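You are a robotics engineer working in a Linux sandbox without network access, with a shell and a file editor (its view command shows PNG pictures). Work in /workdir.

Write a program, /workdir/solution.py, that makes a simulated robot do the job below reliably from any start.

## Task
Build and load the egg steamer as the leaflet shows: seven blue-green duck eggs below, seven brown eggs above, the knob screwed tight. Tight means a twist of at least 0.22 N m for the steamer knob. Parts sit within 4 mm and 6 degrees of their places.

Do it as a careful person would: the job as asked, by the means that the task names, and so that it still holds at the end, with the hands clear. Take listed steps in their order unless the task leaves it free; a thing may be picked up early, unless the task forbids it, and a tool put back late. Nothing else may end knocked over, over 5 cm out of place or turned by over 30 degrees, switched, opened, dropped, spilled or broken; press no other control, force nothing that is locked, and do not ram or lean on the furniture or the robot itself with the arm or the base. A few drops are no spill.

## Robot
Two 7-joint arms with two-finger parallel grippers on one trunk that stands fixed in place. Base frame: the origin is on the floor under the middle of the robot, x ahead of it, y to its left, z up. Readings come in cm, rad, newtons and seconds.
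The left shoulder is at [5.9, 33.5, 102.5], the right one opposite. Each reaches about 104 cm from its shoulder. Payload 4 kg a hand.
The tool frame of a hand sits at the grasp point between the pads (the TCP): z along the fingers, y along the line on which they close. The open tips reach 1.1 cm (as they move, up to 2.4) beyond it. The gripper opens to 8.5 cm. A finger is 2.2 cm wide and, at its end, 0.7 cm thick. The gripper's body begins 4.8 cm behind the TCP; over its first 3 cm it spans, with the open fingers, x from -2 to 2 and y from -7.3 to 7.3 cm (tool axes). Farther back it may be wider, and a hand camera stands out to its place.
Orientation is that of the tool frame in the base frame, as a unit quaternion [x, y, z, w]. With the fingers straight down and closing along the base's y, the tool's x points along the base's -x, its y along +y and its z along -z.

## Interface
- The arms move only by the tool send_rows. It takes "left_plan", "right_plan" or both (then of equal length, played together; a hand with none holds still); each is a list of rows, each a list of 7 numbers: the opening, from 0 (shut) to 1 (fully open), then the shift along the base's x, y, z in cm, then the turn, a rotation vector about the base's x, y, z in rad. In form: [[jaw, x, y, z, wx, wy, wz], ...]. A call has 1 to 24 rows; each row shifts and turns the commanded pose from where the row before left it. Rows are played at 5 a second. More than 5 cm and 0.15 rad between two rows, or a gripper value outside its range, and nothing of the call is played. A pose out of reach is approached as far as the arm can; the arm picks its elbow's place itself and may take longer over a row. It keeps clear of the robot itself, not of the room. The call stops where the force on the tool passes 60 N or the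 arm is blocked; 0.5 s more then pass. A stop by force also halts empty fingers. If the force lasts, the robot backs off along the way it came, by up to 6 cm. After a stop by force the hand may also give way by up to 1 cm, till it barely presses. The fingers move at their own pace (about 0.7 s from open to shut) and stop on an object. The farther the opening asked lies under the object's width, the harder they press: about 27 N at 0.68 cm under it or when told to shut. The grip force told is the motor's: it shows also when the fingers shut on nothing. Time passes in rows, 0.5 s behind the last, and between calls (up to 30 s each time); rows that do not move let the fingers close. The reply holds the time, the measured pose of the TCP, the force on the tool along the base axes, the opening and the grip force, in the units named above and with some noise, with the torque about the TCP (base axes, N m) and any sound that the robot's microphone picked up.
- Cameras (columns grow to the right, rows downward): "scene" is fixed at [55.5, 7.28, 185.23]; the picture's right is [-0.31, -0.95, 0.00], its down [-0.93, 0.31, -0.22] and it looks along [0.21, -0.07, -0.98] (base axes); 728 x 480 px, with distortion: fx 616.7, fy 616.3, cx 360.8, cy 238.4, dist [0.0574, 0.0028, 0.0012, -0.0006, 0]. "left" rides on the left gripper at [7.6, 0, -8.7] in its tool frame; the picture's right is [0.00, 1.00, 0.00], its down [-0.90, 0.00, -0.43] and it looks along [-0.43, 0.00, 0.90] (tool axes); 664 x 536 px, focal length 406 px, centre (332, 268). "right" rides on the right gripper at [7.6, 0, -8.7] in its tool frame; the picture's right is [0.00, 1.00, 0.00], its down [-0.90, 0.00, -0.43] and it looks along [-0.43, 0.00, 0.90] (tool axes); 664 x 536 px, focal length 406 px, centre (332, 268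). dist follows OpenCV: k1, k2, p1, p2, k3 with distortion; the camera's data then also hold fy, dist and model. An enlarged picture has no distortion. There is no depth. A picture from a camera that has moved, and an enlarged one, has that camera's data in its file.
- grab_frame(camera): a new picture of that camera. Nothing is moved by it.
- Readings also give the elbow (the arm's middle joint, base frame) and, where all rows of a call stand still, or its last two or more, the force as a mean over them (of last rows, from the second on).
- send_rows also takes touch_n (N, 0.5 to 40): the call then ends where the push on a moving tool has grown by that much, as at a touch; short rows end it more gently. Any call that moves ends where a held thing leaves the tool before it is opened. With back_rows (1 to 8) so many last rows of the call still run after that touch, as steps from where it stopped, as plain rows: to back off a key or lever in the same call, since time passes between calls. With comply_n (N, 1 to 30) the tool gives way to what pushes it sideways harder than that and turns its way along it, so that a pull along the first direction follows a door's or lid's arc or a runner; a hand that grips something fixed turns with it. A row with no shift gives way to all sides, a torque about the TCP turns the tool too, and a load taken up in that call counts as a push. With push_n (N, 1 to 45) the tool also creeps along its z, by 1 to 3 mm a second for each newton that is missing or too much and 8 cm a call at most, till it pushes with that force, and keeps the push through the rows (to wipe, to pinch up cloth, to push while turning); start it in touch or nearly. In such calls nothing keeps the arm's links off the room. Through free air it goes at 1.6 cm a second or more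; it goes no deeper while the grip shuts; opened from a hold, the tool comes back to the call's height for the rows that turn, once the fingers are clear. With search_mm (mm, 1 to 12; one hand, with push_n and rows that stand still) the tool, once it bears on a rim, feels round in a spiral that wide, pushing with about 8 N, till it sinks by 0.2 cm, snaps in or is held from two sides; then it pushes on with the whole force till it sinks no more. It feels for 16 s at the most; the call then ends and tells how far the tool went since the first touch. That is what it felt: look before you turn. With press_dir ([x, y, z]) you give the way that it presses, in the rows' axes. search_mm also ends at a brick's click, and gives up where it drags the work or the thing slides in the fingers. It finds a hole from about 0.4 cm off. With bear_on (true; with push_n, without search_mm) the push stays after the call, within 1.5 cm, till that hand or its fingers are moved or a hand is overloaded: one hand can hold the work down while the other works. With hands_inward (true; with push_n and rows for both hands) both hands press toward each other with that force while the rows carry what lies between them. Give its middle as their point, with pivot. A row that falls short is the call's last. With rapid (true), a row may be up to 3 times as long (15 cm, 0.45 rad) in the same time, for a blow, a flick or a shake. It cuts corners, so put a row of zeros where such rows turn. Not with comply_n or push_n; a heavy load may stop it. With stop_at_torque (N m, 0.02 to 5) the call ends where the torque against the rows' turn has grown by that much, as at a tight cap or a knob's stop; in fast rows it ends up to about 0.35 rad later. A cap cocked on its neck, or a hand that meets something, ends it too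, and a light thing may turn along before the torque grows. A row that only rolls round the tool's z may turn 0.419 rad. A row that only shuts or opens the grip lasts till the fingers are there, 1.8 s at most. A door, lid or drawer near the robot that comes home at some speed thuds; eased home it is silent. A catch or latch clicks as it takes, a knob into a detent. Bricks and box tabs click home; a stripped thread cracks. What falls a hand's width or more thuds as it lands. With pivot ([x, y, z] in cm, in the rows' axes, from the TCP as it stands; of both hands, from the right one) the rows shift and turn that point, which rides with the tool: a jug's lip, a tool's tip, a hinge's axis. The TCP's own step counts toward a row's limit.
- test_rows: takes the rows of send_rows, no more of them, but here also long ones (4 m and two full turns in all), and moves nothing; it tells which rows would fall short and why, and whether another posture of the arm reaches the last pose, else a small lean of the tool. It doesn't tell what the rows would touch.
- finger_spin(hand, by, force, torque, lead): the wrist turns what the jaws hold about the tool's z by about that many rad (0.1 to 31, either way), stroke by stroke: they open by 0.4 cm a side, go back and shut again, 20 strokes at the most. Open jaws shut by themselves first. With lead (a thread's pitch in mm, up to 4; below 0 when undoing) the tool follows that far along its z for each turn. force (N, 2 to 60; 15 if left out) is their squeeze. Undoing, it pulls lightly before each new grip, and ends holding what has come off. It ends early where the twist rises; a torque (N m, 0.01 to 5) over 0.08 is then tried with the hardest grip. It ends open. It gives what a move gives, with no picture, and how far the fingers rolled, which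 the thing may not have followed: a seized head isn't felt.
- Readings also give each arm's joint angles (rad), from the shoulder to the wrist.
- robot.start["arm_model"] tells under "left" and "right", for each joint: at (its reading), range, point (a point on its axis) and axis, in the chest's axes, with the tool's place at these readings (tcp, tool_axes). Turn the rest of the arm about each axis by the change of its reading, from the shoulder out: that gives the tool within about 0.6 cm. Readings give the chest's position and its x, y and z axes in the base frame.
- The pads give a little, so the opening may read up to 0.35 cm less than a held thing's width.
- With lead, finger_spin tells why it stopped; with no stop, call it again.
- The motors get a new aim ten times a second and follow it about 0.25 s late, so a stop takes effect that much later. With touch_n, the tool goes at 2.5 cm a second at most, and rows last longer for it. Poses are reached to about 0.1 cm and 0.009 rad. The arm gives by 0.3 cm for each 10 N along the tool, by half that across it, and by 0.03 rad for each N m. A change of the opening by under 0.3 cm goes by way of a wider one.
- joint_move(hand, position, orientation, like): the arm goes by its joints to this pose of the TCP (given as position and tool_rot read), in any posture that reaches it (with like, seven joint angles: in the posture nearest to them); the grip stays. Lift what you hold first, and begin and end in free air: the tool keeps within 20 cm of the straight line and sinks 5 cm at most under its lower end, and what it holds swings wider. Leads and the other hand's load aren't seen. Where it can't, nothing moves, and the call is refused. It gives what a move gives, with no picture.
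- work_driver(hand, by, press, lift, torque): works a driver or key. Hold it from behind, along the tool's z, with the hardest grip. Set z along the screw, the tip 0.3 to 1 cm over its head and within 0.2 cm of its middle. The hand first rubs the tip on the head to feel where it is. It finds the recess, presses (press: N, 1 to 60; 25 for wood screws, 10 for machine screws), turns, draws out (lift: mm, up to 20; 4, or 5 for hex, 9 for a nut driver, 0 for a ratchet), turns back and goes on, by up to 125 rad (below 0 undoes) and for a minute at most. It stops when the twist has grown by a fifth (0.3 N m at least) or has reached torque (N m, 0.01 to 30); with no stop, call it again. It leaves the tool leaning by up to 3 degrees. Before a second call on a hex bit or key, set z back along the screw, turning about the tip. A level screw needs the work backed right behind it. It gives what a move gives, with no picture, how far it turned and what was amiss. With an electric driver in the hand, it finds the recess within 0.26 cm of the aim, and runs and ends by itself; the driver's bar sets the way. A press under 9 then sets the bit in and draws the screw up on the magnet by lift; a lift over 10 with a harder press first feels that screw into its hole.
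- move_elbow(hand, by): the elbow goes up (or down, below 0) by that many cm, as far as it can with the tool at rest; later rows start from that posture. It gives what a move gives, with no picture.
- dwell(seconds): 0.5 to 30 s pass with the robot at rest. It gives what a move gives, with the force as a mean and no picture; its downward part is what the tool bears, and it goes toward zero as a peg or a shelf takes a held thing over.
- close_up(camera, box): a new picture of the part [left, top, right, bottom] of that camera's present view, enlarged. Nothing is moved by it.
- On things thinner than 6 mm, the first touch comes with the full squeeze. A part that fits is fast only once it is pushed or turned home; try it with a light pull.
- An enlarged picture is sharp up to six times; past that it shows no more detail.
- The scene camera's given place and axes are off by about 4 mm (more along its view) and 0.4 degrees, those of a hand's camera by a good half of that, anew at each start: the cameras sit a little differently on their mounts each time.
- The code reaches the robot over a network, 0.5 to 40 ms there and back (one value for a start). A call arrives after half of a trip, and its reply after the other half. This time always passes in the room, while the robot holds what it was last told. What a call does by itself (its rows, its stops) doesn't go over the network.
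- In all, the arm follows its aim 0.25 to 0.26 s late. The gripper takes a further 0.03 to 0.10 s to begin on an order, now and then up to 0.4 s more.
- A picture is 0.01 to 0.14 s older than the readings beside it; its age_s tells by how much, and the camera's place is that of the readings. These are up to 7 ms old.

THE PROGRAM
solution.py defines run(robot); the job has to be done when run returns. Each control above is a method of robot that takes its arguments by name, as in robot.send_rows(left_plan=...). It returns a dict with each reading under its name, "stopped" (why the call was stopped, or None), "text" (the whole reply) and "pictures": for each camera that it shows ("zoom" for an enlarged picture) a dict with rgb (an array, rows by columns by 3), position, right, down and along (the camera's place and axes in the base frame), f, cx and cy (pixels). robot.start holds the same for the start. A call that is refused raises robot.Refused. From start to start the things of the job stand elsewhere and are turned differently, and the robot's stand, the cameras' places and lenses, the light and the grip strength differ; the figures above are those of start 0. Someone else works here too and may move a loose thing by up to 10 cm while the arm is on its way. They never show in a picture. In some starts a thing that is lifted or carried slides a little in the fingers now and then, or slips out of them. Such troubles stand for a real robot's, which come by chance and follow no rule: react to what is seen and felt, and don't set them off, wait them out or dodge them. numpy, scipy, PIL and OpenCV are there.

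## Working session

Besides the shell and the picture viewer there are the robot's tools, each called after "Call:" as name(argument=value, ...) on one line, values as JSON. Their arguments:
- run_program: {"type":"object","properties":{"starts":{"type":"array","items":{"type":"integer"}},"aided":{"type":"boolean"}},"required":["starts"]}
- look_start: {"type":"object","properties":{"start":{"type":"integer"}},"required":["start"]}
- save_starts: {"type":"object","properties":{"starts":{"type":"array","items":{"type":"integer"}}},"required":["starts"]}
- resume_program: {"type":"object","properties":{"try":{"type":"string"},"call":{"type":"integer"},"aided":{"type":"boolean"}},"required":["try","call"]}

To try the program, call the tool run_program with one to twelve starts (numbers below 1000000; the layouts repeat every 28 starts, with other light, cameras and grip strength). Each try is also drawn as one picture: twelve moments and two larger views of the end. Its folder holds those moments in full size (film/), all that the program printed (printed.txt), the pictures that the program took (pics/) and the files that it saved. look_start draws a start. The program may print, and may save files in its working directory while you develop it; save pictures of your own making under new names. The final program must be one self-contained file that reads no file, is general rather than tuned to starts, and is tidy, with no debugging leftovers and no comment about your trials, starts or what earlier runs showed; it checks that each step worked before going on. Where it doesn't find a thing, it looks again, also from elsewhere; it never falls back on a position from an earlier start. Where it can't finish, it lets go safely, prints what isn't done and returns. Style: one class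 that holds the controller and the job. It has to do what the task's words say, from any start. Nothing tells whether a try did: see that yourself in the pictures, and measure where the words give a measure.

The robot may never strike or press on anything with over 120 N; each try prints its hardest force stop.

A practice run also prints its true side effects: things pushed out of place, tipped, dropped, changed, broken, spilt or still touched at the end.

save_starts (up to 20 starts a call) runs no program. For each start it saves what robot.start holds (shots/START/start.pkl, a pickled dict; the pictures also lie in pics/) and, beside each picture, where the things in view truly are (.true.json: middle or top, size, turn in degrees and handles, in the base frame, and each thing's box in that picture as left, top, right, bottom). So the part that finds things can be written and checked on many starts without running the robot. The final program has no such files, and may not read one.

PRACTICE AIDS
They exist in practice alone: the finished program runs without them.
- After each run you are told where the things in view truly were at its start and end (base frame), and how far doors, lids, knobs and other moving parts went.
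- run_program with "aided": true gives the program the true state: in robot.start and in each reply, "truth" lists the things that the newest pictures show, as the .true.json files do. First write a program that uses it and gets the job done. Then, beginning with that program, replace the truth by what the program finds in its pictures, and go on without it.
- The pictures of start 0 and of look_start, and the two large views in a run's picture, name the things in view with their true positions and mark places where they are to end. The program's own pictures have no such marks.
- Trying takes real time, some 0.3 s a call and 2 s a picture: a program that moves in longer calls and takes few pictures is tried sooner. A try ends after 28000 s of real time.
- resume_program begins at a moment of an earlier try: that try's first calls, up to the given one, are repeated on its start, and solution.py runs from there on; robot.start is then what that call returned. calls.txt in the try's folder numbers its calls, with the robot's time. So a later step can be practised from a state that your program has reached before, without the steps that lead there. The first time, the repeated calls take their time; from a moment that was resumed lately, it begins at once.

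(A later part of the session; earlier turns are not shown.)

```bash
cd /workdir; cat src/a_geometry.py src/c_survey.py
```

```text
"""Builds and loads the egg steamer with two arms.

Lengths are in cm and angles in degrees, unless a name says otherwise. A pose is a pair
(position, rotation matrix). A thing has a middle and a frame whose z is its axis.
"""
from contextlib import suppress
from functools import reduce
from itertools import product
from types import SimpleNamespace

import cv2
import numpy as np
from scipy.spatial.transform import Rotation

STEPS = ('short spacer', 'plate', *['duck egg'] * 7, 'long spacer', 'plate', *['hen egg'] * 7,
         'sleeve', 'knob', 'tightening')
SIDES = {'left': 1, 'right': -1}
UP = np.array([0., 0., 1.])
UPRIGHT = np.eye(3)

# Radius and height of the round things; half length, half width and height of the flat ones.
ROUND = {'foot': (10.25, 1.4), 'rod': (.39, 18.25), 'plate': (9.81, 2.),
         'short spacer': (.94, 2.2), 'long spacer': (.94, 5.5), 'sleeve': (1.08, 4.45),
         'knob': (1.77, 2.3), 'duck egg': (2.34, 6.), 'hen egg': (2.17, 5.6),
         'unknown': (2., 6.3)}
FLAT = {'red tray': (12.6, 6., 2.4), 'blue tray': (12.6, 6., 2.4), 'board': (10.5, 2.5, .8)}
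TUBES = ('short spacer', 'long spacer', 'sleeve')
SMALL_PARTS = (*TUBES, 'knob')
TABLE_HEIGHT = 74.
FOOT_FLOOR = .8
PLATE_THICKNESS, HUB_RADIUS, HOLE_RADIUS, HOLE_CIRCLE, HOLE_ANGLE = .25, 1.29, 1.88, 6.8, 360 / 7
# How far an egg can be swung round the rod in its hole before the plate follows.
HOLE_PLAY = 2.5
THREAD_PITCH = .125
# N m: the most that a freely running knob resists with, and what counts as tight.
RUNNING_TORQUE, TIGHT_TORQUE = .13, .22
# Height of an egg's middle over the table when it is in its tray, and over a plate that bears it.
EGG_IN_TRAY = {'duck egg': 3.83, 'hen egg': 3.45}
EGG_IN_PLATE = {'duck egg': 1.49, 'hen egg': 1.08}
# How far over an egg's middle it is widest.
EGG_WAIST = .35

# Colours as log(green / red) and log(green / blue): the table's, and the others' less the table's.
TABLE_COLOUR = (.2, .2)
COLOURS = {'table': (0, 0), 'grey': (-.2, -.12), 'duck egg': (-.07, -.1), 'brown': (-.58, .32),
           'red tray': (-.88, .07), 'blue tray': (.03, -.52)}
EGG_COLOUR = {'duck egg': 'duck egg', 'hen egg': 'brown'}
SPECK_HEIGHT = TABLE_HEIGHT + 2
# A grid of (x, y) over all the space in front of the robot.
MAP_STEP = .25
MAP = np.stack(np.meshgrid(np.arange(42, 116, MAP_STEP), np.arange(-70, 70, MAP_STEP),
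                           indexing='ij'), -1)

# How freely a fit may shift a thing along x, y, z (cm) and turn it about them (rad).
RESTING = np.array([1, 1, .005, .001, .001, .2])
ROCKING = np.array([1, 1, .03, .04, .04, .2])
TUMBLED = np.array([1, 1, .7, .2, .2, .2])
IN_HAND = np.array([.15, .15, .25, .03, .03, .03])
MOUNTING = np.array([.4, .4, .4, .008, .008, .008])

# The arm's links: from the tool back to the wrist, and on both sides of the elbow.
WRIST_BACK, UPPER_ARM, FOREARM = 31., 42.1, 31.4
ELBOW_RADIUS = 6.
# How far the arms may reach out over the table's sides, where a wall may stand.
OVERHANG = 6.
EASY_JOINTS = [0, .25, 0, 1.75, 0, 1, 0]
PARKED = {hand: np.array([38., 43 * side, 98]) for hand, side in SIDES.items()}
LOOKOUT = {hand: np.array([44., 20 * side, 120]) for hand, side in SIDES.items()}
LOOK_SPOTS = (62, 0), (64, 30), (64, -30), (82, 25), (82, -25), (78, 0)
OPEN = 8.5
HOVER = 6.

# For each kind: the angles between the fingers and its axis that suit it, the best first; how
# far the pads may reach past its axis; and how far under its width the jaws are told to shut.
GRIPS = {
    'short spacer': SimpleNamespace(tilts=(52, 60, 68), depths=(1.2, .8), squeeze=.8),
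    'long spacer': SimpleNamespace(tilts=(52, 60, 42, 68), depths=(1.2, .8), squeeze=.8),
    'sleeve': SimpleNamespace(tilts=(52, 60, 42, 68, 30), depths=(1.2, .8), squeeze=.8),
    'plate': SimpleNamespace(tilts=(52,), depths=(1.4,), squeeze=.8),
    'knob': SimpleNamespace(tilts=(45, 55, 32), depths=(1.7, 1.2), squeeze=1.),
    'duck egg': SimpleNamespace(tilts=(35,), depths=(1.5, 1.25, 1.), squeeze=.5),
    'hen egg': SimpleNamespace(tilts=(35,), depths=(1.6, 1.25), squeeze=.5),
}


# ---------------------------------------------------------------- geometry

def unit(v):
    return v / np.maximum(np.linalg.norm(v, axis=-1, keepdims=True), 1e-9)


def turn(vector):
    return Rotation.from_rotvec(vector).as_matrix()


def turn_between(start, end):
    return Rotation.from_matrix(end @ start.T).as_rotvec()


def spin(angle):
    return turn(np.radians(angle) * UP)


def heading(angle):
    return np.array([np.cos(np.radians(angle)), np.sin(np.radians(angle)), 0.])


def bearing(v):
    return np.degrees(np.arctan2(v[1], v[0]))


def wrap(angle, period=360.):
    return (angle + period / 2) % period - period / 2


def apart(a, b):
    """Level distance between two points."""
    return np.hypot(a[0] - b[0], a[1] - b[1])


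def tool_frame(azimuth, tilt, roll=0.):
    """Fingers leaning by tilt from straight down towards azimuth, with the camera on top."""
    return Rotation.from_euler('ZYX', [azimuth, -tilt, 180 + roll], degrees=True).as_matrix()


def tool_angles(rotation):
    return Rotation.from_matrix(rotation * [1, -1, -1]).as_euler('ZYX', degrees=True) * [1, -1, 1]


def backed(pose, distance):
    return pose[0] - distance * pose[1][:, 2], pose[1]


def raised(pose, height):
    return pose[0] + height * UP, pose[1]


def swung(pose, pivot, angle):
    return pivot + spin(angle) @ (pose[0] - pivot), spin(angle) @ pose[1]


def arch(start, end, lift, pull, wound):
    """Poses from start to end on a way that bulges up by lift and towards the robot by pull.

    wound is roughly the azimuth at the start, counted on past a half turn.
    """
    first, last = tool_angles(start[1]), tool_angles(end[1])
    first[0] = wound + wrap(first[0] - wound)
    return [(start[0] + share * (end[0] - start[0]) + bulge * np.array([-pull, 0, lift]),
             tool_frame(*(first + share * (last - first))))
            for phase in np.linspace(0, np.pi, 25)[1:]
            for share, bulge in [((1 - np.cos(phase)) / 2, np.sin(phase))]]


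def paced(path, step):
    """Poses along a path, at most step apart and closer together at both of its ends."""
    legs = [(b[0] - a[0], turn_between(a[1], b[1])) for a, b in zip(path, path[1:])]
    marks = np.cumsum([0] + [max(np.linalg.norm(shift) / step, 1e-6,
                                 np.linalg.norm(rotation) / min(.14, .07 * step))
                             for shift, rotation in legs])
    pace = np.zeros(0)
    while pace.sum() < marks[-1]:
        k = np.arange(len(pace) + 1)
        pace = np.minimum(np.minimum(.5 + k / 2, .15 * 2. ** k[::-1]), 1)
    poses = []
    for place in np.interp(np.cumsum(pace) / pace.sum(), marks / marks[-1], range(len(path))):
        k = min(int(place), len(legs) - 1)
        poses.append((path[k][0] + (place - k) * legs[k][0],
                      turn((place - k) * legs[k][1]) @ path[k][1]))
    return poses


def strain(shoulder, pose):
    """Near 0 for a pose that is easy for the arm, 1 and more for one at its limits."""
    arm = backed(pose, WRIST_BACK)[0] - shoulder
    length = np.linalg.norm(arm)
    cosine = (FOREARM ** 2 + length ** 2 - UPPER_ARM ** 2) / (2 * FOREARM * length)
    forearm = turn(np.arccos(np.clip(cosine, -1, 1)) * unit(np.cross(UP, arm))) @ unit(arm)
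    bend = np.degrees(np.arccos(np.clip(forearm @ pose[1][:, 2], -1, 1)))
    twist = min(abs(tool_angles(pose[1])[0] - bearing(arm)), 190)
    return max(((length - 50) / 22.5) ** 6, (bend / 108) ** 4, (twist / 200) ** 2)


def arm_at(model, angles):
    """A point on each joint's axis, those axes, and the tool's pose."""
    points = np.array([*model['point'], model['tcp']]) + model['chest']
    axes = np.vstack([unit(np.array(model['axis'])), model['tool_axes']])
    for k, angle in enumerate(np.subtract(angles, model['at'])):
        swing = turn(angle * axes[k]).T
        points[k + 1:] = points[k] + (points[k + 1:] - points[k]) @ swing
        axes[k + 1:] = axes[k + 1:] @ swing
    return points[:7], axes[:7], (points[7], axes[7:].T)


def postures(model, angles, path):
    """The joint angles with which an arm is likely to pass each pose of a path."""
    for position, rotation in path:
        for _ in range(3):
            points, axes, tool = arm_at(model, angles)
            slopes = np.c_[np.cross(axes, tool[0] - points) / 100, axes]
            error = np.r_[(position - tool[0]) / 100, turn_between(tool[1], rotation)]
            angles = angles + slopes @ np.linalg.solve(slopes.T @ slopes + .0025 * np.eye(6), error)
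        yield angles


# ---------------------------------------------------------------- things

def make_thing(kind, middle, frame=UPRIGHT):
    size = ROUND.get(kind) or FLAT[kind]
    return SimpleNamespace(kind=kind, middle=np.array(middle, float), frame=frame,
                           radius=size[0], height=size[-1], eggs={}, score=0.)


def changed(original, **changes):
    return SimpleNamespace(**{**vars(original), **changes})


def moved(thing, x):
    """The thing shifted by x[:3] and turned by the rotation vector x[3:]."""
    return changed(thing, middle=thing.middle + x[:3], frame=turn(x[3:]) @ thing.frame)


def along(thing, height):
    """The point of a thing's axis at that height over its middle."""
    return thing.middle + height * thing.frame[:, 2]


def bottom(thing):
    return along(thing, -thing.height / 2)[2]


def top(thing):
    return along(thing, thing.height / 2)[2]


def flipped(thing):
    return changed(thing, frame=thing.frame * [1, -1, -1])


def is_lying(thing):
    return abs(thing.frame[2, 2]) < .7


def resting(kind, point, lean=0., towards=0., floor=0.):
    """A round thing that stands, leans or lies on the table, or on a floor that high over it."""
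    radius, height = ROUND[kind]
    frame = spin(towards) @ turn([0, np.radians(lean), 0])
    rise = height / 2 * abs(frame[2, 2]) + radius * abs(frame[2, 0])
    return make_thing(kind, (*point[:2], TABLE_HEIGHT + floor + rise), frame)


def hole(plate, index):
    """The middle of one of a plate's seven holes."""
    return (along(plate, PLATE_THICKNESS - plate.height / 2)
            + HOLE_CIRCLE * plate.frame @ heading(index * HOLE_ANGLE))


def egg_in(plate, index, kind):
    middle = hole(plate, index) + EGG_IN_PLATE[kind] * plate.frame[:, 2]
    return make_thing(kind, middle, plate.frame)


def eggs_of(plate):
    return [egg_in(plate, index, kind) for index, kind in plate.eggs.items()]


def solids(thing):
    """A thing as cylinders and boxes: (middle, half sizes, rounding of the edges)."""
    half = thing.height / 2
    if thing.kind == 'plate':
        return [(along(thing, PLATE_THICKNESS / 2 - half), (thing.radius, PLATE_THICKNESS / 2), 0),
                (thing.middle, (HUB_RADIUS, half), 0)]
    if thing.kind == 'foot':
        rim = [(thing.middle + 9.9 * heading(a), (.5, half), 0) for a in range(90, 271, 15)]
        return [(along(thing, FOOT_FLOOR / 2 - half), (thing.radius, FOOT_FLOOR / 2), 0), *rim]
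    if thing.kind in FLAT:
        pegs = [(along(thing, .95) + x * thing.frame[:, 0], (.35, .55), 0)
                for x in (-7.5, -2.5, 2.5, 7.5) if thing.kind == 'board']
        return [(thing.middle, (*FLAT[thing.kind][:2], half), 0), *pegs]
    return [(thing.middle, (thing.radius, half), thing.radius if thing.kind in EGG_IN_TRAY else 0)]


def gaps(balls, thing):
    """Distance of each ball (x, y, z, radius) from a thing."""
    result = np.inf
    for middle, sizes, rounding in solids(thing):
        local = np.abs((balls[..., :3] - middle) @ thing.frame)
        if len(sizes) == 2:
            local = np.stack([np.hypot(local[..., 0], local[..., 1]), local[..., 2]], -1)
        beyond = local - sizes + rounding
        result = np.minimum(result, np.linalg.norm(np.maximum(beyond, 0), axis=-1)
                            + np.minimum(beyond.max(-1), 0) - rounding)
    return result - balls[..., 3]


def chain(start, end, radius, count):
    return np.c_[np.linspace(start, end, count), np.full(count, radius)]


def balls_of(thing):
    """Balls (x, y, z, radius) that roughly fill a thing."""
    if thing.radius > 9:
        radius = thing.height / 2 if thing.kind in FLAT else .7
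        spots = np.array([[x, y, radius - thing.height / 2]
                          for x, y in product(np.arange(-12, 12.1, 1.2), repeat=2)])
        balls = np.c_[thing.middle + spots @ thing.frame.T, np.full(len(spots), radius)]
        if thing.kind in FLAT:
            return balls[(np.abs(spots) < np.array(FLAT[thing.kind]) - [.5, .5, 0]).all(1)]
        return balls[np.hypot(*spots.T[:2]) < thing.radius - .4]
    span = max(thing.height / 2 - thing.radius, 0)
    return chain(along(thing, -span), along(thing, span), thing.radius,
                 2 + int(2 * span / thing.radius))


def finger_tip(width):
    """How far the finger tips reach beyond the tool's centre at that opening."""
    return np.sqrt(5.7 ** 2 - (width / 2 - .5) ** 2) - 3.3


def hand_balls(width):
    """Balls that cover the gripper, its camera and the wrist, in the tool frame."""
    y, z = width / 2, finger_tip(width)
    links = [((y + .35, z - .35), (y + .35, z - 3.4), .38, 6, (-.75, 0, .75)),
             ((y + .9, z - 1.05), (y + .9, z - 3.75), .42, 5, (-.35, .35)),
             ((1.3, -7.9), (y + .8, z - 4.3), .7, 6, (-1.3, 0, 1.3)),
             ((y + 1.7, z - 4.6), (y + 2.6, z - 5.1), .8, 2, (-.7, .7)),
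             ((y + 2.6, z - 5.1), (6.3, -7.8), .9, 4, (-.6, .6)),
             ((5.2, -8.4), (4, -8.6), 1.2, 2, (0,)),
             ((0, -6.9), (2, -8.6), 2.2, 2, (0,)),
             ((.5, -9.8), (.5, -11.3), 1.9, 2, (-3.9,)),
             ((0, -15.5), (2.5, -15.5), 2.4, 2, (6,))]
    return np.vstack([chain((x, side * a[0], a[1]), (x, side * b[0], b[1]), radius, count)
                      for a, b, radius, count, xs in links for x in xs for side in (1, -1)]
                     + [chain((0, 0, -17), (0, 0, -WRIST_BACK), 5, 5),
                        [[0, 0, -13.5, 4.3], [8.2, 0, -10, 2.1], [5.5, 0, -12, .9]]])


def at_poses(balls, poses):
    """Balls given in the tool frame, at each of the poses."""
    return np.vstack([np.c_[p + balls[:, :3] @ r.T, balls[:, 3]] for p, r in poses])


def grip_width(thing):
    return 2 * (HUB_RADIUS if thing.kind == 'plate' else thing.radius)


def gripped(thing, tilt, depth):
    """The thing in the tool frame, held with its axis at tilt to the fingers.

    The pads' leading corners reach past its axis by depth, and their lower corners stay
    above whatever it will come to rest on.
    """
    sine, cosine = np.sin(np.radians(tilt)), np.cos(np.radians(tilt))
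    axis, forward = np.array([sine, 0, -cosine]), np.array([cosine, 0, sine])
    slant = np.clip(depth * (cosine ** 2 - sine ** 2) / max(2 * sine * cosine, .01), -1, .9)
    if thing.kind in EGG_IN_TRAY:
        level = thing.height / 2 + EGG_WAIST
        slant = min(slant, EGG_WAIST + EGG_IN_PLATE[thing.kind] - .3 - 2.2 * sine)
    else:
        floor = PLATE_THICKNESS + .05 if thing.kind == 'plate' else 0
        level = max(thing.height - 1.2, floor + .25 + 2.2 * sine + slant)
    pinch = [1.1, 0, finger_tip(grip_width(thing))] - depth * forward + slant * axis
    return changed(thing, middle=pinch - (level - thing.height / 2) * axis,
                   frame=np.c_[forward, np.cross(axis, forward), axis])


def holding_pose(hold, middle, forward, axis=UP):
    """The tool's pose that brings a held thing to middle and axis, leaning towards forward."""
    own_axis = hold.frame[:, 2]
    own_forward = unit(np.cross(own_axis, [0, 1, 0]))
    forward = unit(forward - (forward @ axis) * axis)
    rotation = (np.c_[forward, np.cross(axis, forward), axis]
                @ np.c_[own_forward, np.cross(own_axis, own_forward), own_axis].T)
    return middle - rotation @ hold.middle, rotation


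def in_room(hold, pose):
    """A thing given in the tool frame, with the tool at that pose."""
    return changed(hold, middle=pose[0] + pose[1] @ hold.middle, frame=pose[1] @ hold.frame)


def in_tool(thing, pose):
    return changed(thing, middle=(thing.middle - pose[0]) @ pose[1], frame=pose[1].T @ thing.frame)


# ---------------------------------------------------------------- searching a whole picture

def tints(view, points):
    """Colour (see COLOURS) and log brightness at each point of a grid or list of points."""
    image = cv2.GaussianBlur(np.log(view.rgb + 6), (0, 0), .7)
    red, green, blue = np.moveaxis(sample(image, np.atleast_3d(project(view, points).T).T), -1, 0)
    return np.stack([green - red, green - blue, green], -1)


def map_at(height):
    return np.dstack([MAP, np.full(MAP.shape[:2], height)])


def colour_masks(view, height):
    """For each of COLOURS, the cells of MAP that show it if taken to lie at that height."""
    points = map_at(height)
    seen = np.array([in_sight(view, row[::2]) for row in points[::2]]).repeat(2, 0).repeat(2, 1)
    tint, table = tints(view, points), np.r_[TABLE_COLOUR, 0]
    for tolerance in (.2, .1):
        table = np.median(tint[seen & (np.hypot(*(tint - table).T[:2]).T < tolerance)], 0)
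    tint -= table
    nearest = np.linalg.norm(tint[..., None, :2] - list(COLOURS.values()), axis=-1).argmin(-1)
    masks = {name: seen & (nearest == k) for k, name in enumerate(COLOURS)}
    masks['table'] &= tint[..., 2] > -.55
    masks['duck egg'] &= tint[..., 2] > .05
    masks['grey'] &= (tint[..., 2] > .05) | (tint[..., 2] < -.4)
    return masks


def depth_in(mask):
    """How far each cell of a mask over MAP lies from the mask's edge."""
    return MAP_STEP * cv2.distanceTransform(mask.astype('u1'), cv2.DIST_L2, 5)


def share_of(mask, radius):
    """How much of the surroundings of each cell of MAP belongs to a mask."""
    return cv2.GaussianBlur(mask.astype('f4'), (0, 0), radius / MAP_STEP)


def patches(mask):
    """The connected patches of a mask over MAP as lists of points, the largest first."""
    count, labels = cv2.connectedComponents(mask.astype('u1'))
    return sorted((MAP[labels == k] for k in range(1, count)), key=len, reverse=True)


def covered(points):
    """The cells of MAP inside the convex hull of the points."""
    cells = np.rint((points[:, :2] - MAP[0, 0]) / MAP_STEP).astype('i4')[:, ::-1]
    return cv2.fillConvexPoly(np.zeros(MAP.shape[:2], 'u1'), cv2.convexHull(cells.copy()), 1) > 0


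def find_discs(view, disc):
    """All places where a foot or a plate like this one shows, the best first."""
    middle = at_height(view, view.eye + view.axes[:, 2], disc.middle[2])
    rim = changed(disc, kind='foot', middle=middle)
    if disc.kind == 'plate':
        rim.height = 2 * PLATE_THICKNESS - disc.height
    grid = map_at(middle[2])[::3, ::3]
    bare = changed(view, blockers=view.blockers[:0])
    scores = np.array([agreement(bare, rim, .5, row - middle) for row in grid])
    spins = range(-24, 25, 6) if disc.kind == 'plate' else (0,)
    found = [locate(changed(disc, middle=point), view, 1.5, spins)
             for point in peaks(scores, grid, .3, 6)[:5]]
    return sorted(found, key=lambda thing: -thing.score)


def find_plates(view):
    """The loose plates in a view, also those that lie askew."""
    plates = []
    for flat in find_discs(view, resting('plate', (0, 0))):
        if flat.score < .75:
            askew = [fitted(changed(flat, frame=spin(angle) @ flat.frame), [view], TUMBLED,
                            [1.5, 1.2, .9, .6, .4, .25, .15, .1]) for angle in (0, 17, -17)]
            flat = best_of([flat, *askew])
        plates.append(flat)
    return [plate for plate in plates if plate.score > .6 and is_framed(view, plate)]


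def is_framed(view, thing):
    """Whether nearly all of a thing is in sight."""
    return in_sight(view, outline(thing, view.eye)[:, :3]).mean() > .8


def find_flat(view, kind, mask):
    """The tray or board that the largest patch of the mask belongs to, as a list of one or none."""
    for patch in patches(mask)[:1]:
        middle, sides, angle = cv2.minAreaRect(patch.astype('f4'))
        rough = make_thing(kind, (*middle, TABLE_HEIGHT + FLAT[kind][2] / 2),
                           spin(angle + 90 * (sides[1] > sides[0])))
        if max(sides) > 1.5 * FLAT[kind][0] and is_framed(view, rough):
            return [locate(rough, view, 2, (0, -3, 3))]
    return []


def find_eggs(view, kind, mask, trays):
    """The eggs that show in the mask: standing in a tray, or else lying on the table."""
    eggs = []
    for point in peaks(share_of(mask, 1.3), map_at(TABLE_HEIGHT + EGG_IN_TRAY[kind]), .35, 3.5):
        egg = make_thing(kind, point)
        if any(gaps(np.r_[point, 0], tray) < 2.5 for tray in trays):
            eggs.append(locate(egg, view, 1))
        else:
            eggs.append(locate(laid(egg, view), view, 1.5, range(0, 360, 30)))
    return [egg for egg in eggs if egg.score > .76 and is_framed(view, egg)]


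def find_specks(view, table, known):
    """Where something small and grey or black shows on the table, apart from the known things."""
    grey = colour_masks(view, SPECK_HEIGHT)['grey']
    grey &= depth_in(~covered(at_height(view, table, SPECK_HEIGHT))) < 1.7
    for thing in known:
        if thing.kind not in ('board', 'unknown'):
            points = outline(thing, view.eye)[:, :3]
            points = np.vstack([points, np.c_[points[:, :2], np.full(len(points), bottom(thing))]])
            grey &= depth_in(~covered(at_height(view, points, SPECK_HEIGHT))) > .3
    for patch in patches(depth_in(~grey) < .6):
        if len(patch) * MAP_STEP ** 2 > 90:
            grey &= depth_in(~covered(patch)) > 1
    return peaks(share_of(grey, .6), map_at(SPECK_HEIGHT), .17, 2.5)


def readings_of(view, point, kinds):
    """What a speck near a point may be: these kinds of part, standing, leaning or lying."""
    found = []
    for kind in kinds:
        attitudes = ((0, (0,)), (25, range(0, 360, 40)),
                     (90, range(0, 360, 15) if kind == 'knob' else range(0, 180, 9)))
        found += [locate(resting(kind, point, lean, floor=.3), view, 3.6, spins)
                  for lean, spins in attitudes]
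    return sorted((part for part in found if part.score > .35), key=lambda part: -part.score)


def triangulated(part, views):
    """A part that the first view shows, at the distance and the lean that fit the second too."""
    ray = unit(part.middle - views[0].eye)
    shifts = np.arange(-3, 2, .1)[:, None] * ray
    hinge = unit(np.cross(ray, part.frame[:, 2]))
    tipped = [changed(part, frame=turn(angle * hinge) @ part.frame)
              for angle in np.linspace(-.3, .3, 5)]
    scores = np.array([agreement(views[0], trial, .1) + agreement(views[1], trial, .1, shifts)
                       for trial in tipped])
    which, where = np.unravel_index(scores.argmax(), scores.shape)
    rough = changed(tipped[which], middle=part.middle + shifts[where])
    found = fitted(rough, views, TUMBLED, [.3, .2, .15, .1])
    for floor in (0, FLAT['board'][2]):
        level = resting(part.kind, found.middle, 90 * is_lying(found),
                        bearing(found.frame[:, 2]), floor)
        if abs(level.middle[2] - found.middle[2]) < .35:
            level = fitted(level, views, RESTING, [.2, .1])
            if level.score > found.score - .05:
                return changed(level, score=max(level.score, found.score))
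    return found
```

```bash
cd /workdir; cat src/b_vision.py src/d_motion.py
```

```text
# ---------------------------------------------------------------- outlines
# An outline is an array of points, each with its tangent and a flag for being in sight.

def circle(middle, axis, radius, eye, count, facing=(-2, 2)):
    """facing bounds the cosine between a visible point's radius and the way to the eye."""
    near = unit(eye - middle - ((eye - middle) @ axis) * axis + [1e-6, 2e-6, 0])
    angle = np.linspace(0, 2 * np.pi, count, endpoint=False)[:, None]
    spoke = np.cos(angle) * near + np.sin(angle) * np.cross(axis, near)
    seen = (facing[0] < np.cos(angle)) & (np.cos(angle) < facing[1])
    return np.hstack([middle + radius * spoke, np.cross(axis, spoke), seen])


def flanks(thing, radius, low, high, eye, count, seen=True):
    """The two straight sides of a cylinder's outline."""
    axis = thing.frame[:, 2]
    across = eye - thing.middle - ((eye - thing.middle) @ axis) * axis
    near, cosine = unit(across), min(radius / (np.linalg.norm(across) + 1e-9), 1)
    side = np.sqrt(1 - cosine ** 2) * np.cross(axis, near)
    spine = np.linspace(along(thing, low), along(thing, high), count + 2)[1:-1]
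    points = np.vstack([spine + radius * (cosine * near + sign * side) for sign in (1, -1)])
    return np.c_[points, np.tile([*axis, seen and cosine < .8], (2 * count, 1))]


def drum(thing, radius, low, high, eye, top_radius=None, bore=None):
    """Outline of a cylinder, with the mouth of its bore."""
    axis = thing.frame[:, 2]
    across = np.linalg.norm(np.cross(eye - thing.middle, axis))
    slope = unit(eye - thing.middle) @ axis
    parts = [flanks(thing, radius, low, high, eye, 2 + int(2.5 * (high - low)))]
    for height, sign, rim in ((high, 1, top_radius or radius), (low, -1, radius)):
        middle = along(thing, height)
        faces = sign * unit(eye - middle) @ axis > .12
        parts.append(circle(middle, axis, rim, eye, 32, (-2 if faces else rim / across + .15, 2)))
        if bore:
            parts.append(circle(middle, axis, bore, eye, 18, (-2 if sign * slope > .3 else 2, 2)))
    return np.vstack(parts)


def egg_outline(egg, eye):
    axis = egg.frame[:, 2]
    level = -np.cos(np.linspace(0, np.pi, 41))
    radii = .99 * egg.radius * np.sqrt(1 - level ** 2) * (1 + .13 * level)
    heights = level * egg.height / 2
    slopes = np.arctan2(-np.gradient(radii), np.gradient(heights))
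    ring = circle(egg.middle, unit(egg.middle - eye), 1, egg.middle + [.1, 1, 0], 48)
    normals = ring[:, :3] - egg.middle
    for _ in range(3):
        slope = np.arcsin(np.clip(normals @ axis, -1, 1))
        points = (egg.middle + np.outer(np.interp(slope, slopes, heights), axis)
                  + np.interp(slope, slopes, radii)[:, None]
                  * unit(normals - np.outer(normals @ axis, axis)))
        rays = unit(points - eye)
        normals = unit(normals - (normals * rays).sum(1, keepdims=True) * rays)
    above_seat = (points - egg.middle)[:, 2] > (-egg.height if is_lying(egg) else -1)
    return np.c_[points, np.cross(normals, rays), above_seat]


def outline(thing, eye):
    axis, half = thing.frame[:, 2], thing.height / 2
    if thing.kind in EGG_IN_TRAY:
        return egg_outline(thing, eye)
    if thing.kind in FLAT:
        corners = np.array([[1, 1, 0], [-1, 1, 0], [-1, -1, 0], [1, -1, 0]]) * FLAT[thing.kind]
        corners = along(thing, half) + corners @ thing.frame.T
        return np.vstack([np.c_[np.linspace(a, b, 18)[1:-1], np.tile([*unit(b - a), 1], (16, 1))]
                          for a, b in zip(corners, np.roll(corners, 1, 0))])
    if thing.kind == 'foot':
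        return circle(along(thing, half), axis, thing.radius, eye, 90)
    if thing.kind == 'rod':
        return np.vstack([circle(along(thing, half), axis, .3, eye, 32),
                          circle(along(thing, half - 1.36), axis, thing.radius, eye, 32, (.3, 2)),
                          flanks(thing, thing.radius, half - 1.4, half - .25, eye, 8)])
    if thing.kind == 'plate':
        across = np.linalg.norm(np.cross(eye - thing.middle, axis))
        rim = circle(along(thing, PLATE_THICKNESS - half), axis, thing.radius, eye, 90,
                     (-2, .25 + thing.radius / across))
        return np.vstack([rim] + [egg_outline(egg, eye)[::2] for egg in eggs_of(thing)]
                         + [circle(hole(thing, k), axis, HOLE_RADIUS, eye, 30, (-.3, 2))
                            for k in range(7) if k not in thing.eggs])
    if thing.kind == 'knob':
        slope = unit(eye - thing.middle) @ axis
        cap = np.interp(slope, (.88, .98), (1.67, 1.72))
        return np.vstack([drum(thing, thing.radius, .54 - half, half - .33, eye, top_radius=cap),
                          flanks(thing, 1., -half, .5 - half, eye, 3, slope < .3)])
    return drum(thing, thing.radius - .02, -half, half, eye, bore=.49)


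# ---------------------------------------------------------------- pictures

def make_view(picture, blockers=np.zeros((0, 4))):
    """A picture with its camera, and with balls that stand for what may block the sight."""
    axes = np.c_[picture['right'], picture['down'], picture['along']]
    rgb = picture['rgb'].astype('f4')
    return SimpleNamespace(
        rgb=rgb, shade=cv2.GaussianBlur(np.log(rgb + 25), (0, 0), .8), fields={},
        eye=np.array(picture['position'], float), axes=Rotation.from_matrix(axes).as_matrix(),
        focus=picture['f'], centre=np.array([picture['cx'], picture['cy']]) - .5,
        size=np.array(rgb.shape[1::-1]), blockers=blockers, heeded=np.ones(rgb.shape[:2], 'u1'))


def carried(view, pose):
    """A view given in the tool frame, with the tool at that pose."""
    return changed(view, eye=pose[0] + pose[1] @ view.eye, axes=pose[1] @ view.axes,
                   blockers=at_poses(view.blockers, [pose]))


def remounted(view, x):
    """The view with its camera shifted by x[:3] and turned by x[3:], in its own axes."""
    return changed(view, eye=view.eye + view.axes @ x[:3], axes=view.axes @ turn(x[3:]))


def wiped(view, thing):
    """The view without the edges of a thing and those right beside it."""
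    hull = cv2.convexHull(np.rint(project(view, outline(thing, view.eye)[:, :3])).astype('i4'))
    heeded = cv2.fillConvexPoly(view.heeded.copy(), hull, 0)
    cv2.polylines(heeded, [hull], True, 0, 1 + int(.4 * pixels_per_cm(view, thing.middle)))
    return changed(view, heeded=heeded, fields={})


def project(view, points):
    local = (points - view.eye) @ view.axes
    return view.centre + view.focus * local[..., :2] / np.maximum(local[..., 2:], .5)


def at_height(view, points, height):
    """Where the lines of sight through the points pass that height."""
    return view.eye + (points - view.eye) * (height - view.eye[2]) / (points - view.eye)[..., 2:]


def laid(thing, view):
    """The thing lying on the table, on the line of sight through its middle."""
    return changed(thing, middle=at_height(view, thing.middle, TABLE_HEIGHT + thing.radius),
                   frame=turn([0, np.pi / 2, 0]))


def pixels_per_cm(view, point):
    return view.focus / max((point - view.eye) @ view.axes[:, 2], 1)


def hidden(eye, points, balls):
    """Which of the points have one of the balls between them and the eye."""
    middles = balls[:, :3] - eye
    distances = np.linalg.norm(middles, axis=1)
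    ahead = unit(points - eye) @ middles.T
    return ((distances ** 2 - ahead ** 2 < (balls[:, 3] + .08) ** 2) & (ahead > 0)
            & (ahead < np.linalg.norm(points - eye, axis=1)[:, None])
            & (distances > balls[:, 3] + 1)).any(1)


def in_sight(view, points):
    pixels = project(view, points)
    framed = ((pixels > 3) & (pixels < view.size - 4)).all(1)
    return framed & ~hidden(view.eye, points, view.blockers)


def sample(image, pixels):
    pixels = pixels.astype('f4')
    return cv2.remap(image, pixels[..., 0], pixels[..., 1], cv2.INTER_LINEAR,
                     borderMode=cv2.BORDER_REPLICATE)


def traced(view, thing):
    """A thing's outline in a view: its points, their pixels, tangents there and visibility."""
    line = outline(thing, view.eye)
    points = line[:, :3]
    pixels = project(view, points)
    tangents = unit(project(view, points + .01 * line[:, 3:6]) - pixels)
    seen = (line[:, 6] > 0) & in_sight(view, points)
    enough = seen.sum() > (.4 if thing.radius < 2 else .15) * line[:, 6].sum()
    return points, pixels, tangents, seen & enough


def edge_field(view, blur):
    """Per pixel, twice the direction of the edge as a complex number of length up to 1."""
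    blur = round(max(blur, .8), 1)
    if blur not in view.fields:
        smooth = cv2.GaussianBlur(view.shade, (0, 0), blur)
        slope = np.gradient(smooth, axis=1) + 1j * np.gradient(smooth, axis=0)
        weak = .04 / np.hypot(blur, .8)
        field = view.heeded * (slope ** 2).sum(2) / ((np.abs(slope) ** 2).sum(2) + weak ** 2)
        view.fields[blur] = np.pad(field[1:-1, 1:-1], 1)
    return view.fields[blur]


def agreement(view, thing, blur, shifts=np.zeros((1, 3))):
    """How well the picture's edges follow the outline, from -1 to 1, for each shift of it."""
    points, _, tangents, seen = traced(view, thing)
    if not seen.any():
        return np.zeros(len(shifts))
    field = edge_field(view, blur * pixels_per_cm(view, thing.middle))
    pixels = np.rint(np.clip(project(view, points[seen] + shifts[:, None]), 0, view.size - 1))
    found = field[pixels[..., 1].astype(int), pixels[..., 0].astype(int)]
    return -(found * (tangents[seen, 0] - 1j * tangents[seen, 1]) ** 2).real.mean(1)


def nearest_edges(view, thing, reach):
    """For each point of an outline: the edge beside it, its normal per cm, and a weight."""
    _, pixels, tangents, seen = traced(view, thing)
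    normals = tangents[:, ::-1] * [1, -1]
    scale = pixels_per_cm(view, thing.middle)
    reach = max(reach * scale, 1.5)
    steps = np.arange(-np.ceil(reach) - 2, np.ceil(reach) + 2.1, .5)
    across = pixels[:, None] + steps[:, None] * normals[:, None]
    profile = sum(sample(view.shade, across + k * tangents[:, None]) for k in (-1.5, 0, 1.5)) / 3
    slope = np.linalg.norm(profile[:, 2:] - profile[:, :-2], axis=2)
    before, here, after, steps = slope[:, :-2], slope[:, 1:-1], slope[:, 2:], steps[2:-2]
    merit = np.sqrt(here) * (here >= np.maximum(before, after)) * np.exp(-(steps / reach) ** 2 / 2)
    best = np.arange(len(merit)), merit.argmax(1)
    before, here, after = before[best], here[best], after[best]
    offset = steps[best[1]] + np.clip(
        (before - after) / np.minimum(before - 2 * here + after, -1e-9), -1, 1) / 4
    weights = seen * here ** 2 / (here ** 2 + .02 ** 2) * min(scale / 20, 1) ** 2
    return pixels + offset[:, None] * normals, normals / scale, weights


def fit(scene, freedom, reaches):
    """The parameters x for which the outlines of scene(x), pairs of view and thing, fit best."""
    x = np.zeros(len(freedom))
    for reach in reaches:
        edges, normals, weights = map(np.concatenate, zip(
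            *(nearest_edges(view, thing, reach) for view, thing in scene(x))))

        def misfit(trial):
            pixels = np.vstack([project(view, outline(thing, view.eye)[:, :3])
                                for view, thing in scene(trial)])
            return ((pixels - edges) * normals).sum(1)

        error = misfit(x)
        slopes = np.array([misfit(x + 1e-4 * e) - error for e in np.eye(len(x))]).T / 1e-4
        step = np.zeros(len(x))
        for _ in range(6):
            trust = weights / (1 + ((error + slopes @ step) / (reach / 3)) ** 2) / .08 ** 2
            step = -np.linalg.solve((slopes.T * trust) @ slopes + np.diag(freedom ** -2.),
                                    slopes.T @ (trust * error) + x / freedom ** 2)
        x += step
    return x


def fitted(thing, views, freedom, reaches):
    """The thing where its outline fits the views best, with the fit's score."""
    best = fit(lambda x: [(view, moved(thing, x)) for view in views], freedom, reaches)
    found = moved(thing, best)
    return changed(found, score=np.mean([agreement(view, found, .035) for view in views]))


def best_of(things):
    return max(things, key=lambda thing: thing.score)


def peaks(values, points, least, spacing):
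    """The points of the highest values, no two of them nearer than spacing."""
    values, points, found = values.flatten(), points.reshape(-1, 3), []
    while values.max() > least and len(found) < 30:
        found.append(points[values.argmax()])
        values[np.linalg.norm(points - found[-1], axis=1) < spacing] = least
    return found


def locate(thing, view, span, spins=(0,), freedom=RESTING):
    """The thing where its outline fits the view best within span, with the fit's score."""
    step = np.clip(span / 10, .07, .25 if thing.radius > 2 else .14)
    grid = np.array([[x, y, 0] for x, y in product(np.arange(-span, span + .01, step), repeat=2)])
    turned = [changed(thing, frame=spin(angle) @ thing.frame) for angle in spins]
    scores = (np.array([agreement(view, trial, .8 * step, grid) for trial in turned])
              - .03 * np.linalg.norm(grid, axis=1) / span)

    def refined(shift):
        best = scores[:, (grid == shift).all(1)].argmax()
        rough = changed(turned[best], middle=thing.middle + shift)
        return fitted(rough, [view], freedom, [max(2.5 * step, .25), max(1.2 * step, .15), .1])

    shifts = peaks(scores.max(0), grid, scores.max() - .15, .45)[:6]
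    return best_of(map(refined, shifts))


class EggSteamer:
    """Controls both arms and does the job. A step that fails raises RuntimeError."""

    def __init__(self, robot):
        self.robot = robot
        self.state = dict(robot.start)
        self.aim = {hand: self.pose(hand) for hand in SIDES}
        self.jaw = dict.fromkeys(SIDES, OPEN)
        self.arms = {hand: dict(robot.start['arm_model'][hand], chest=robot.start['chest position'])
                     for hand in SIDES}
        self.shoulder = {hand: arm_at(arm, arm['at'])[0][1] for hand, arm in self.arms.items()}
        self.cameras = {hand: carried(make_view(robot.start['pictures'][hand]),
                                      (-position @ rotation, rotation.T))
                        for hand, (position, rotation) in self.aim.items()}
        self.mounts = {hand: np.zeros(6) for hand in SIDES}
        self.wound = dict.fromkeys(SIDES, 0.)
        self.stack, self.loose, self.room = [], [], np.zeros(MAP.shape[:2])
        self.bounds = dict.fromkeys(SIDES, PARKED['left'][1] + 15)
        self.calibrated = self.surveyed = self.tight = False
        self.hand, self.held, self.source = 'left', None, None

    # ------------------------------------------------------------ moving

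    def call(self, control, **arguments):
        self.state.update(getattr(self.robot, control)(**arguments))

    def pose(self, hand):
        return (np.array(self.state[hand + '_position']),
                Rotation.from_quat(self.state[hand + '_tool_rot']).as_matrix())

    def joints(self, hand):
        return np.array(self.state[hand + '_joint angles'])

    def plan(self, poses):
        """The rows that take the working hand through the poses, as a control's argument."""
        legs = zip([self.aim[self.hand], *poses], poses)
        return {self.hand + '_plan': [
            np.r_[self.jaw[self.hand] / OPEN, b[0] - a[0], turn_between(a[1], b[1])].tolist()
            for a, b in legs]}

    def move(self, *path, step=4., **guard):
        """Moves the working hand along a path; tells whether a guard stopped it on the way."""
        poses = paced([self.aim[self.hand], *path], step)
        for first in range(0, len(poses), 24):
            part = poses[first:first + 24]
            self.call('send_rows', **self.plan(part), **guard)
            reached = self.pose(self.hand)
            astray = (np.linalg.norm(reached[0] - part[-1][0]) > 1
                      or np.linalg.norm(turn_between(reached[1], part[-1][1])) > .1)
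            gave_way = self.state['stopped'] or astray or 'comply_n' in guard
            self.aim[self.hand] = reached if gave_way else part[-1]
            self.check_hold()
            if self.state['stopped'] and guard:
                return True
            if self.state['stopped'] or astray:
                raise RuntimeError(f'the {self.hand} hand did not get where it was sent')
        return False

    def grip(self, width):
        self.jaw[self.hand] = np.clip(width, 0, OPEN)
        self.call('send_rows', **self.plan([self.aim[self.hand]]))

    def check_hold(self):
        if self.held and abs(self.state[self.hand + '_gripper_width'] + .1
                             - grip_width(self.held)) > .3:
            raise RuntimeError(f'the {self.held.kind} is not properly in the fingers')

    def things(self):
        return self.loose + self.stack + [egg for part in self.stack for egg in eggs_of(part)]

    def clearance(self, poses, balls, without=None):
        """For each pose and each ball that rides on the tool, the gap to the nearest thing."""
        balls = at_poses(balls, poses)
        gap = np.min([balls[:, 2] - TABLE_HEIGHT + .2, self.bounds['left'] - balls[:, 1],
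                      self.bounds['right'] + balls[:, 1]], axis=0) - balls[:, 3]
        for thing in self.things():
            if thing is not without:
                gap = np.minimum(gap, gaps(balls, thing))
        return gap.reshape(len(poses), -1)

    def rating(self, hand, poses, jaw, without=None, margin=.05):
        """The cost of working through these poses; infinite if they are too tight or too far."""
        effort = max(strain(self.shoulder[hand], pose) for pose in poses)
        if effort > 1:
            return np.inf
        gap = self.clearance(poses, hand_balls(jaw), without)
        crowding = np.exp(-gap.min(0).clip(0) / .3).sum() + 4 * np.exp(-gap.min() / .15)
        return effort + crowding if gap.min() > margin else np.inf

    def routes(self, goal):
        """Clear ways for the working hand to a pose, the best first."""
        start, balls, rated = self.aim[self.hand], hand_balls(self.jaw[self.hand]), []
        if self.held:
            balls = np.vstack([balls, balls_of(self.held)])
        least = min(self.clearance([start, goal], balls).min() - .1, .8)
        for lift, pull in product((0, 3, 6, 10, 15, 21), (0, 7, 14)):
            path = arch(start, goal, lift, pull, self.wound[self.hand])
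            gap = self.clearance(path, balls).min(1)
            effort = max(strain(self.shoulder[self.hand], pose) for pose in path)
            if gap.min() > least:
                tight = np.sum(np.maximum(2.5 - gap, 0) ** 2)
                rated.append((tight + 8 * max(effort - .6, 0) + (lift + pull) / 5, path))
        return [path for _, path in sorted(rated, key=lambda pair: pair[0])]

    def elbow_run(self, path):
        """How many poses of a path can be passed before the elbow may swing too far out or down.

        Its place is the less certain, the more the wrist turns and the nearer it is to its limits.
        """
        hand, arm, now = self.hand, self.arms[self.hand], self.joints(self.hand)
        angles = np.array([now, *postures(arm, now, path)])
        elbows = np.array([arm_at(arm, posture)[0][3] for posture in angles[1:]])
        cramped = (np.abs(angles) > np.array(arm['range'])[:, 1] - .45)[1:, 4:].any(1)
        doubt = np.cumsum(3 * cramped + 2 * np.abs(np.diff(angles, axis=0))[:, 4:].max(1))
        excess = np.maximum(SIDES[hand] * elbows[:, 1] + doubt + ELBOW_RADIUS - self.bounds[hand],
                            TABLE_HEIGHT + 26 - elbows[:, 2])
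        return np.append(excess > max(excess[0] + .5, 0), True).argmax()

    def follow(self, path):
        """Moves along a path, and raises the elbow where needed; tells whether it got through."""
        while path:
            if self.elbow_run(path) < len(path):
                self.call('move_elbow', hand=self.hand, by=25)
            count = self.elbow_run(path)
            if count < min(3, len(path)):
                return False
            self.move(*path[:count])
            path = path[count:]
        return True

    def travel(self, goal):
        """Brings the working hand to a pose past all things; tells whether there was a way."""
        for path in self.routes(goal)[:3]:
            if 'short' not in self.robot.test_rows(**self.plan(path[1::2]))['text']:
                if not self.follow(path):
                    return False
                self.wound[self.hand] = tool_angles(goal[1])[0]
                position, rotation = self.pose(self.hand)
                self.aim[self.hand] = ((position + goal[0]) / 2,
                                       turn(turn_between(goal[1], rotation) / 2) @ goal[1])
                return True
        return False

    def is_parked(self, hand):
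        return np.linalg.norm(self.pose(hand)[0] - PARKED[hand]) < 1

    def twist_of(self, hand):
        """How far an arm's posture is from the easy one (rad)."""
        return np.abs(self.joints(hand) - EASY_JOINTS).max()

    def untwist(self, pose, like=EASY_JOINTS):
        """Brings the working hand to a pose by its joints; tells whether the arm found a way."""
        try:
            self.call('joint_move', hand=self.hand, position=pose[0].tolist(), like=like,
                      orientation=Rotation.from_matrix(pose[1]).as_quat().tolist())
        except self.robot.Refused:
            return False
        self.aim[self.hand], self.wound[self.hand] = self.pose(self.hand), 0.
        return True

    def park(self, hand):
        """Takes a hand out of the way, into an easy posture."""
        self.hand, goal = hand, (PARKED[hand], tool_frame(0, 0))
        x, _, z = self.aim[hand][0]
        if not self.is_parked(hand) and (x > 50 or z < 100) and not self.travel(goal):
            self.move(raised(self.aim[hand], max(104 - z, 0)))
        if (self.twist_of(hand) > 1 or not self.is_parked(hand)) and not self.untwist(goal):
            halfway = [*EASY_JOINTS[:4], *(self.joints(hand)[4:] * [1, .3, 1]).tolist()]
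            self.untwist(arm_at(self.arms[hand], halfway)[2], halfway)
            if not (self.untwist(goal) or self.travel(goal)):
                raise RuntimeError(f'the {hand} hand cannot be parked')

    def go_to_best(self, options):
        """Travels to the cheapest option that can be reached, if need be from a fresh posture."""
        options = sorted((option for option in options if option.cost < np.inf),
                         key=lambda option: option.cost)
        for afresh, option in product((False, True), options[:8]):
            for hand in SIDES:
                twisted = not self.held and self.twist_of(hand) > 1.9
                if (afresh or twisted or hand != option.hand) and not self.is_parked(hand):
                    self.park(hand)
            self.hand = option.hand
            self.jaw[self.hand] = getattr(option, 'jaw', self.jaw[self.hand])
            if self.travel(option.pose):
                return option
        raise RuntimeError('no pose for this step can be reached')
```

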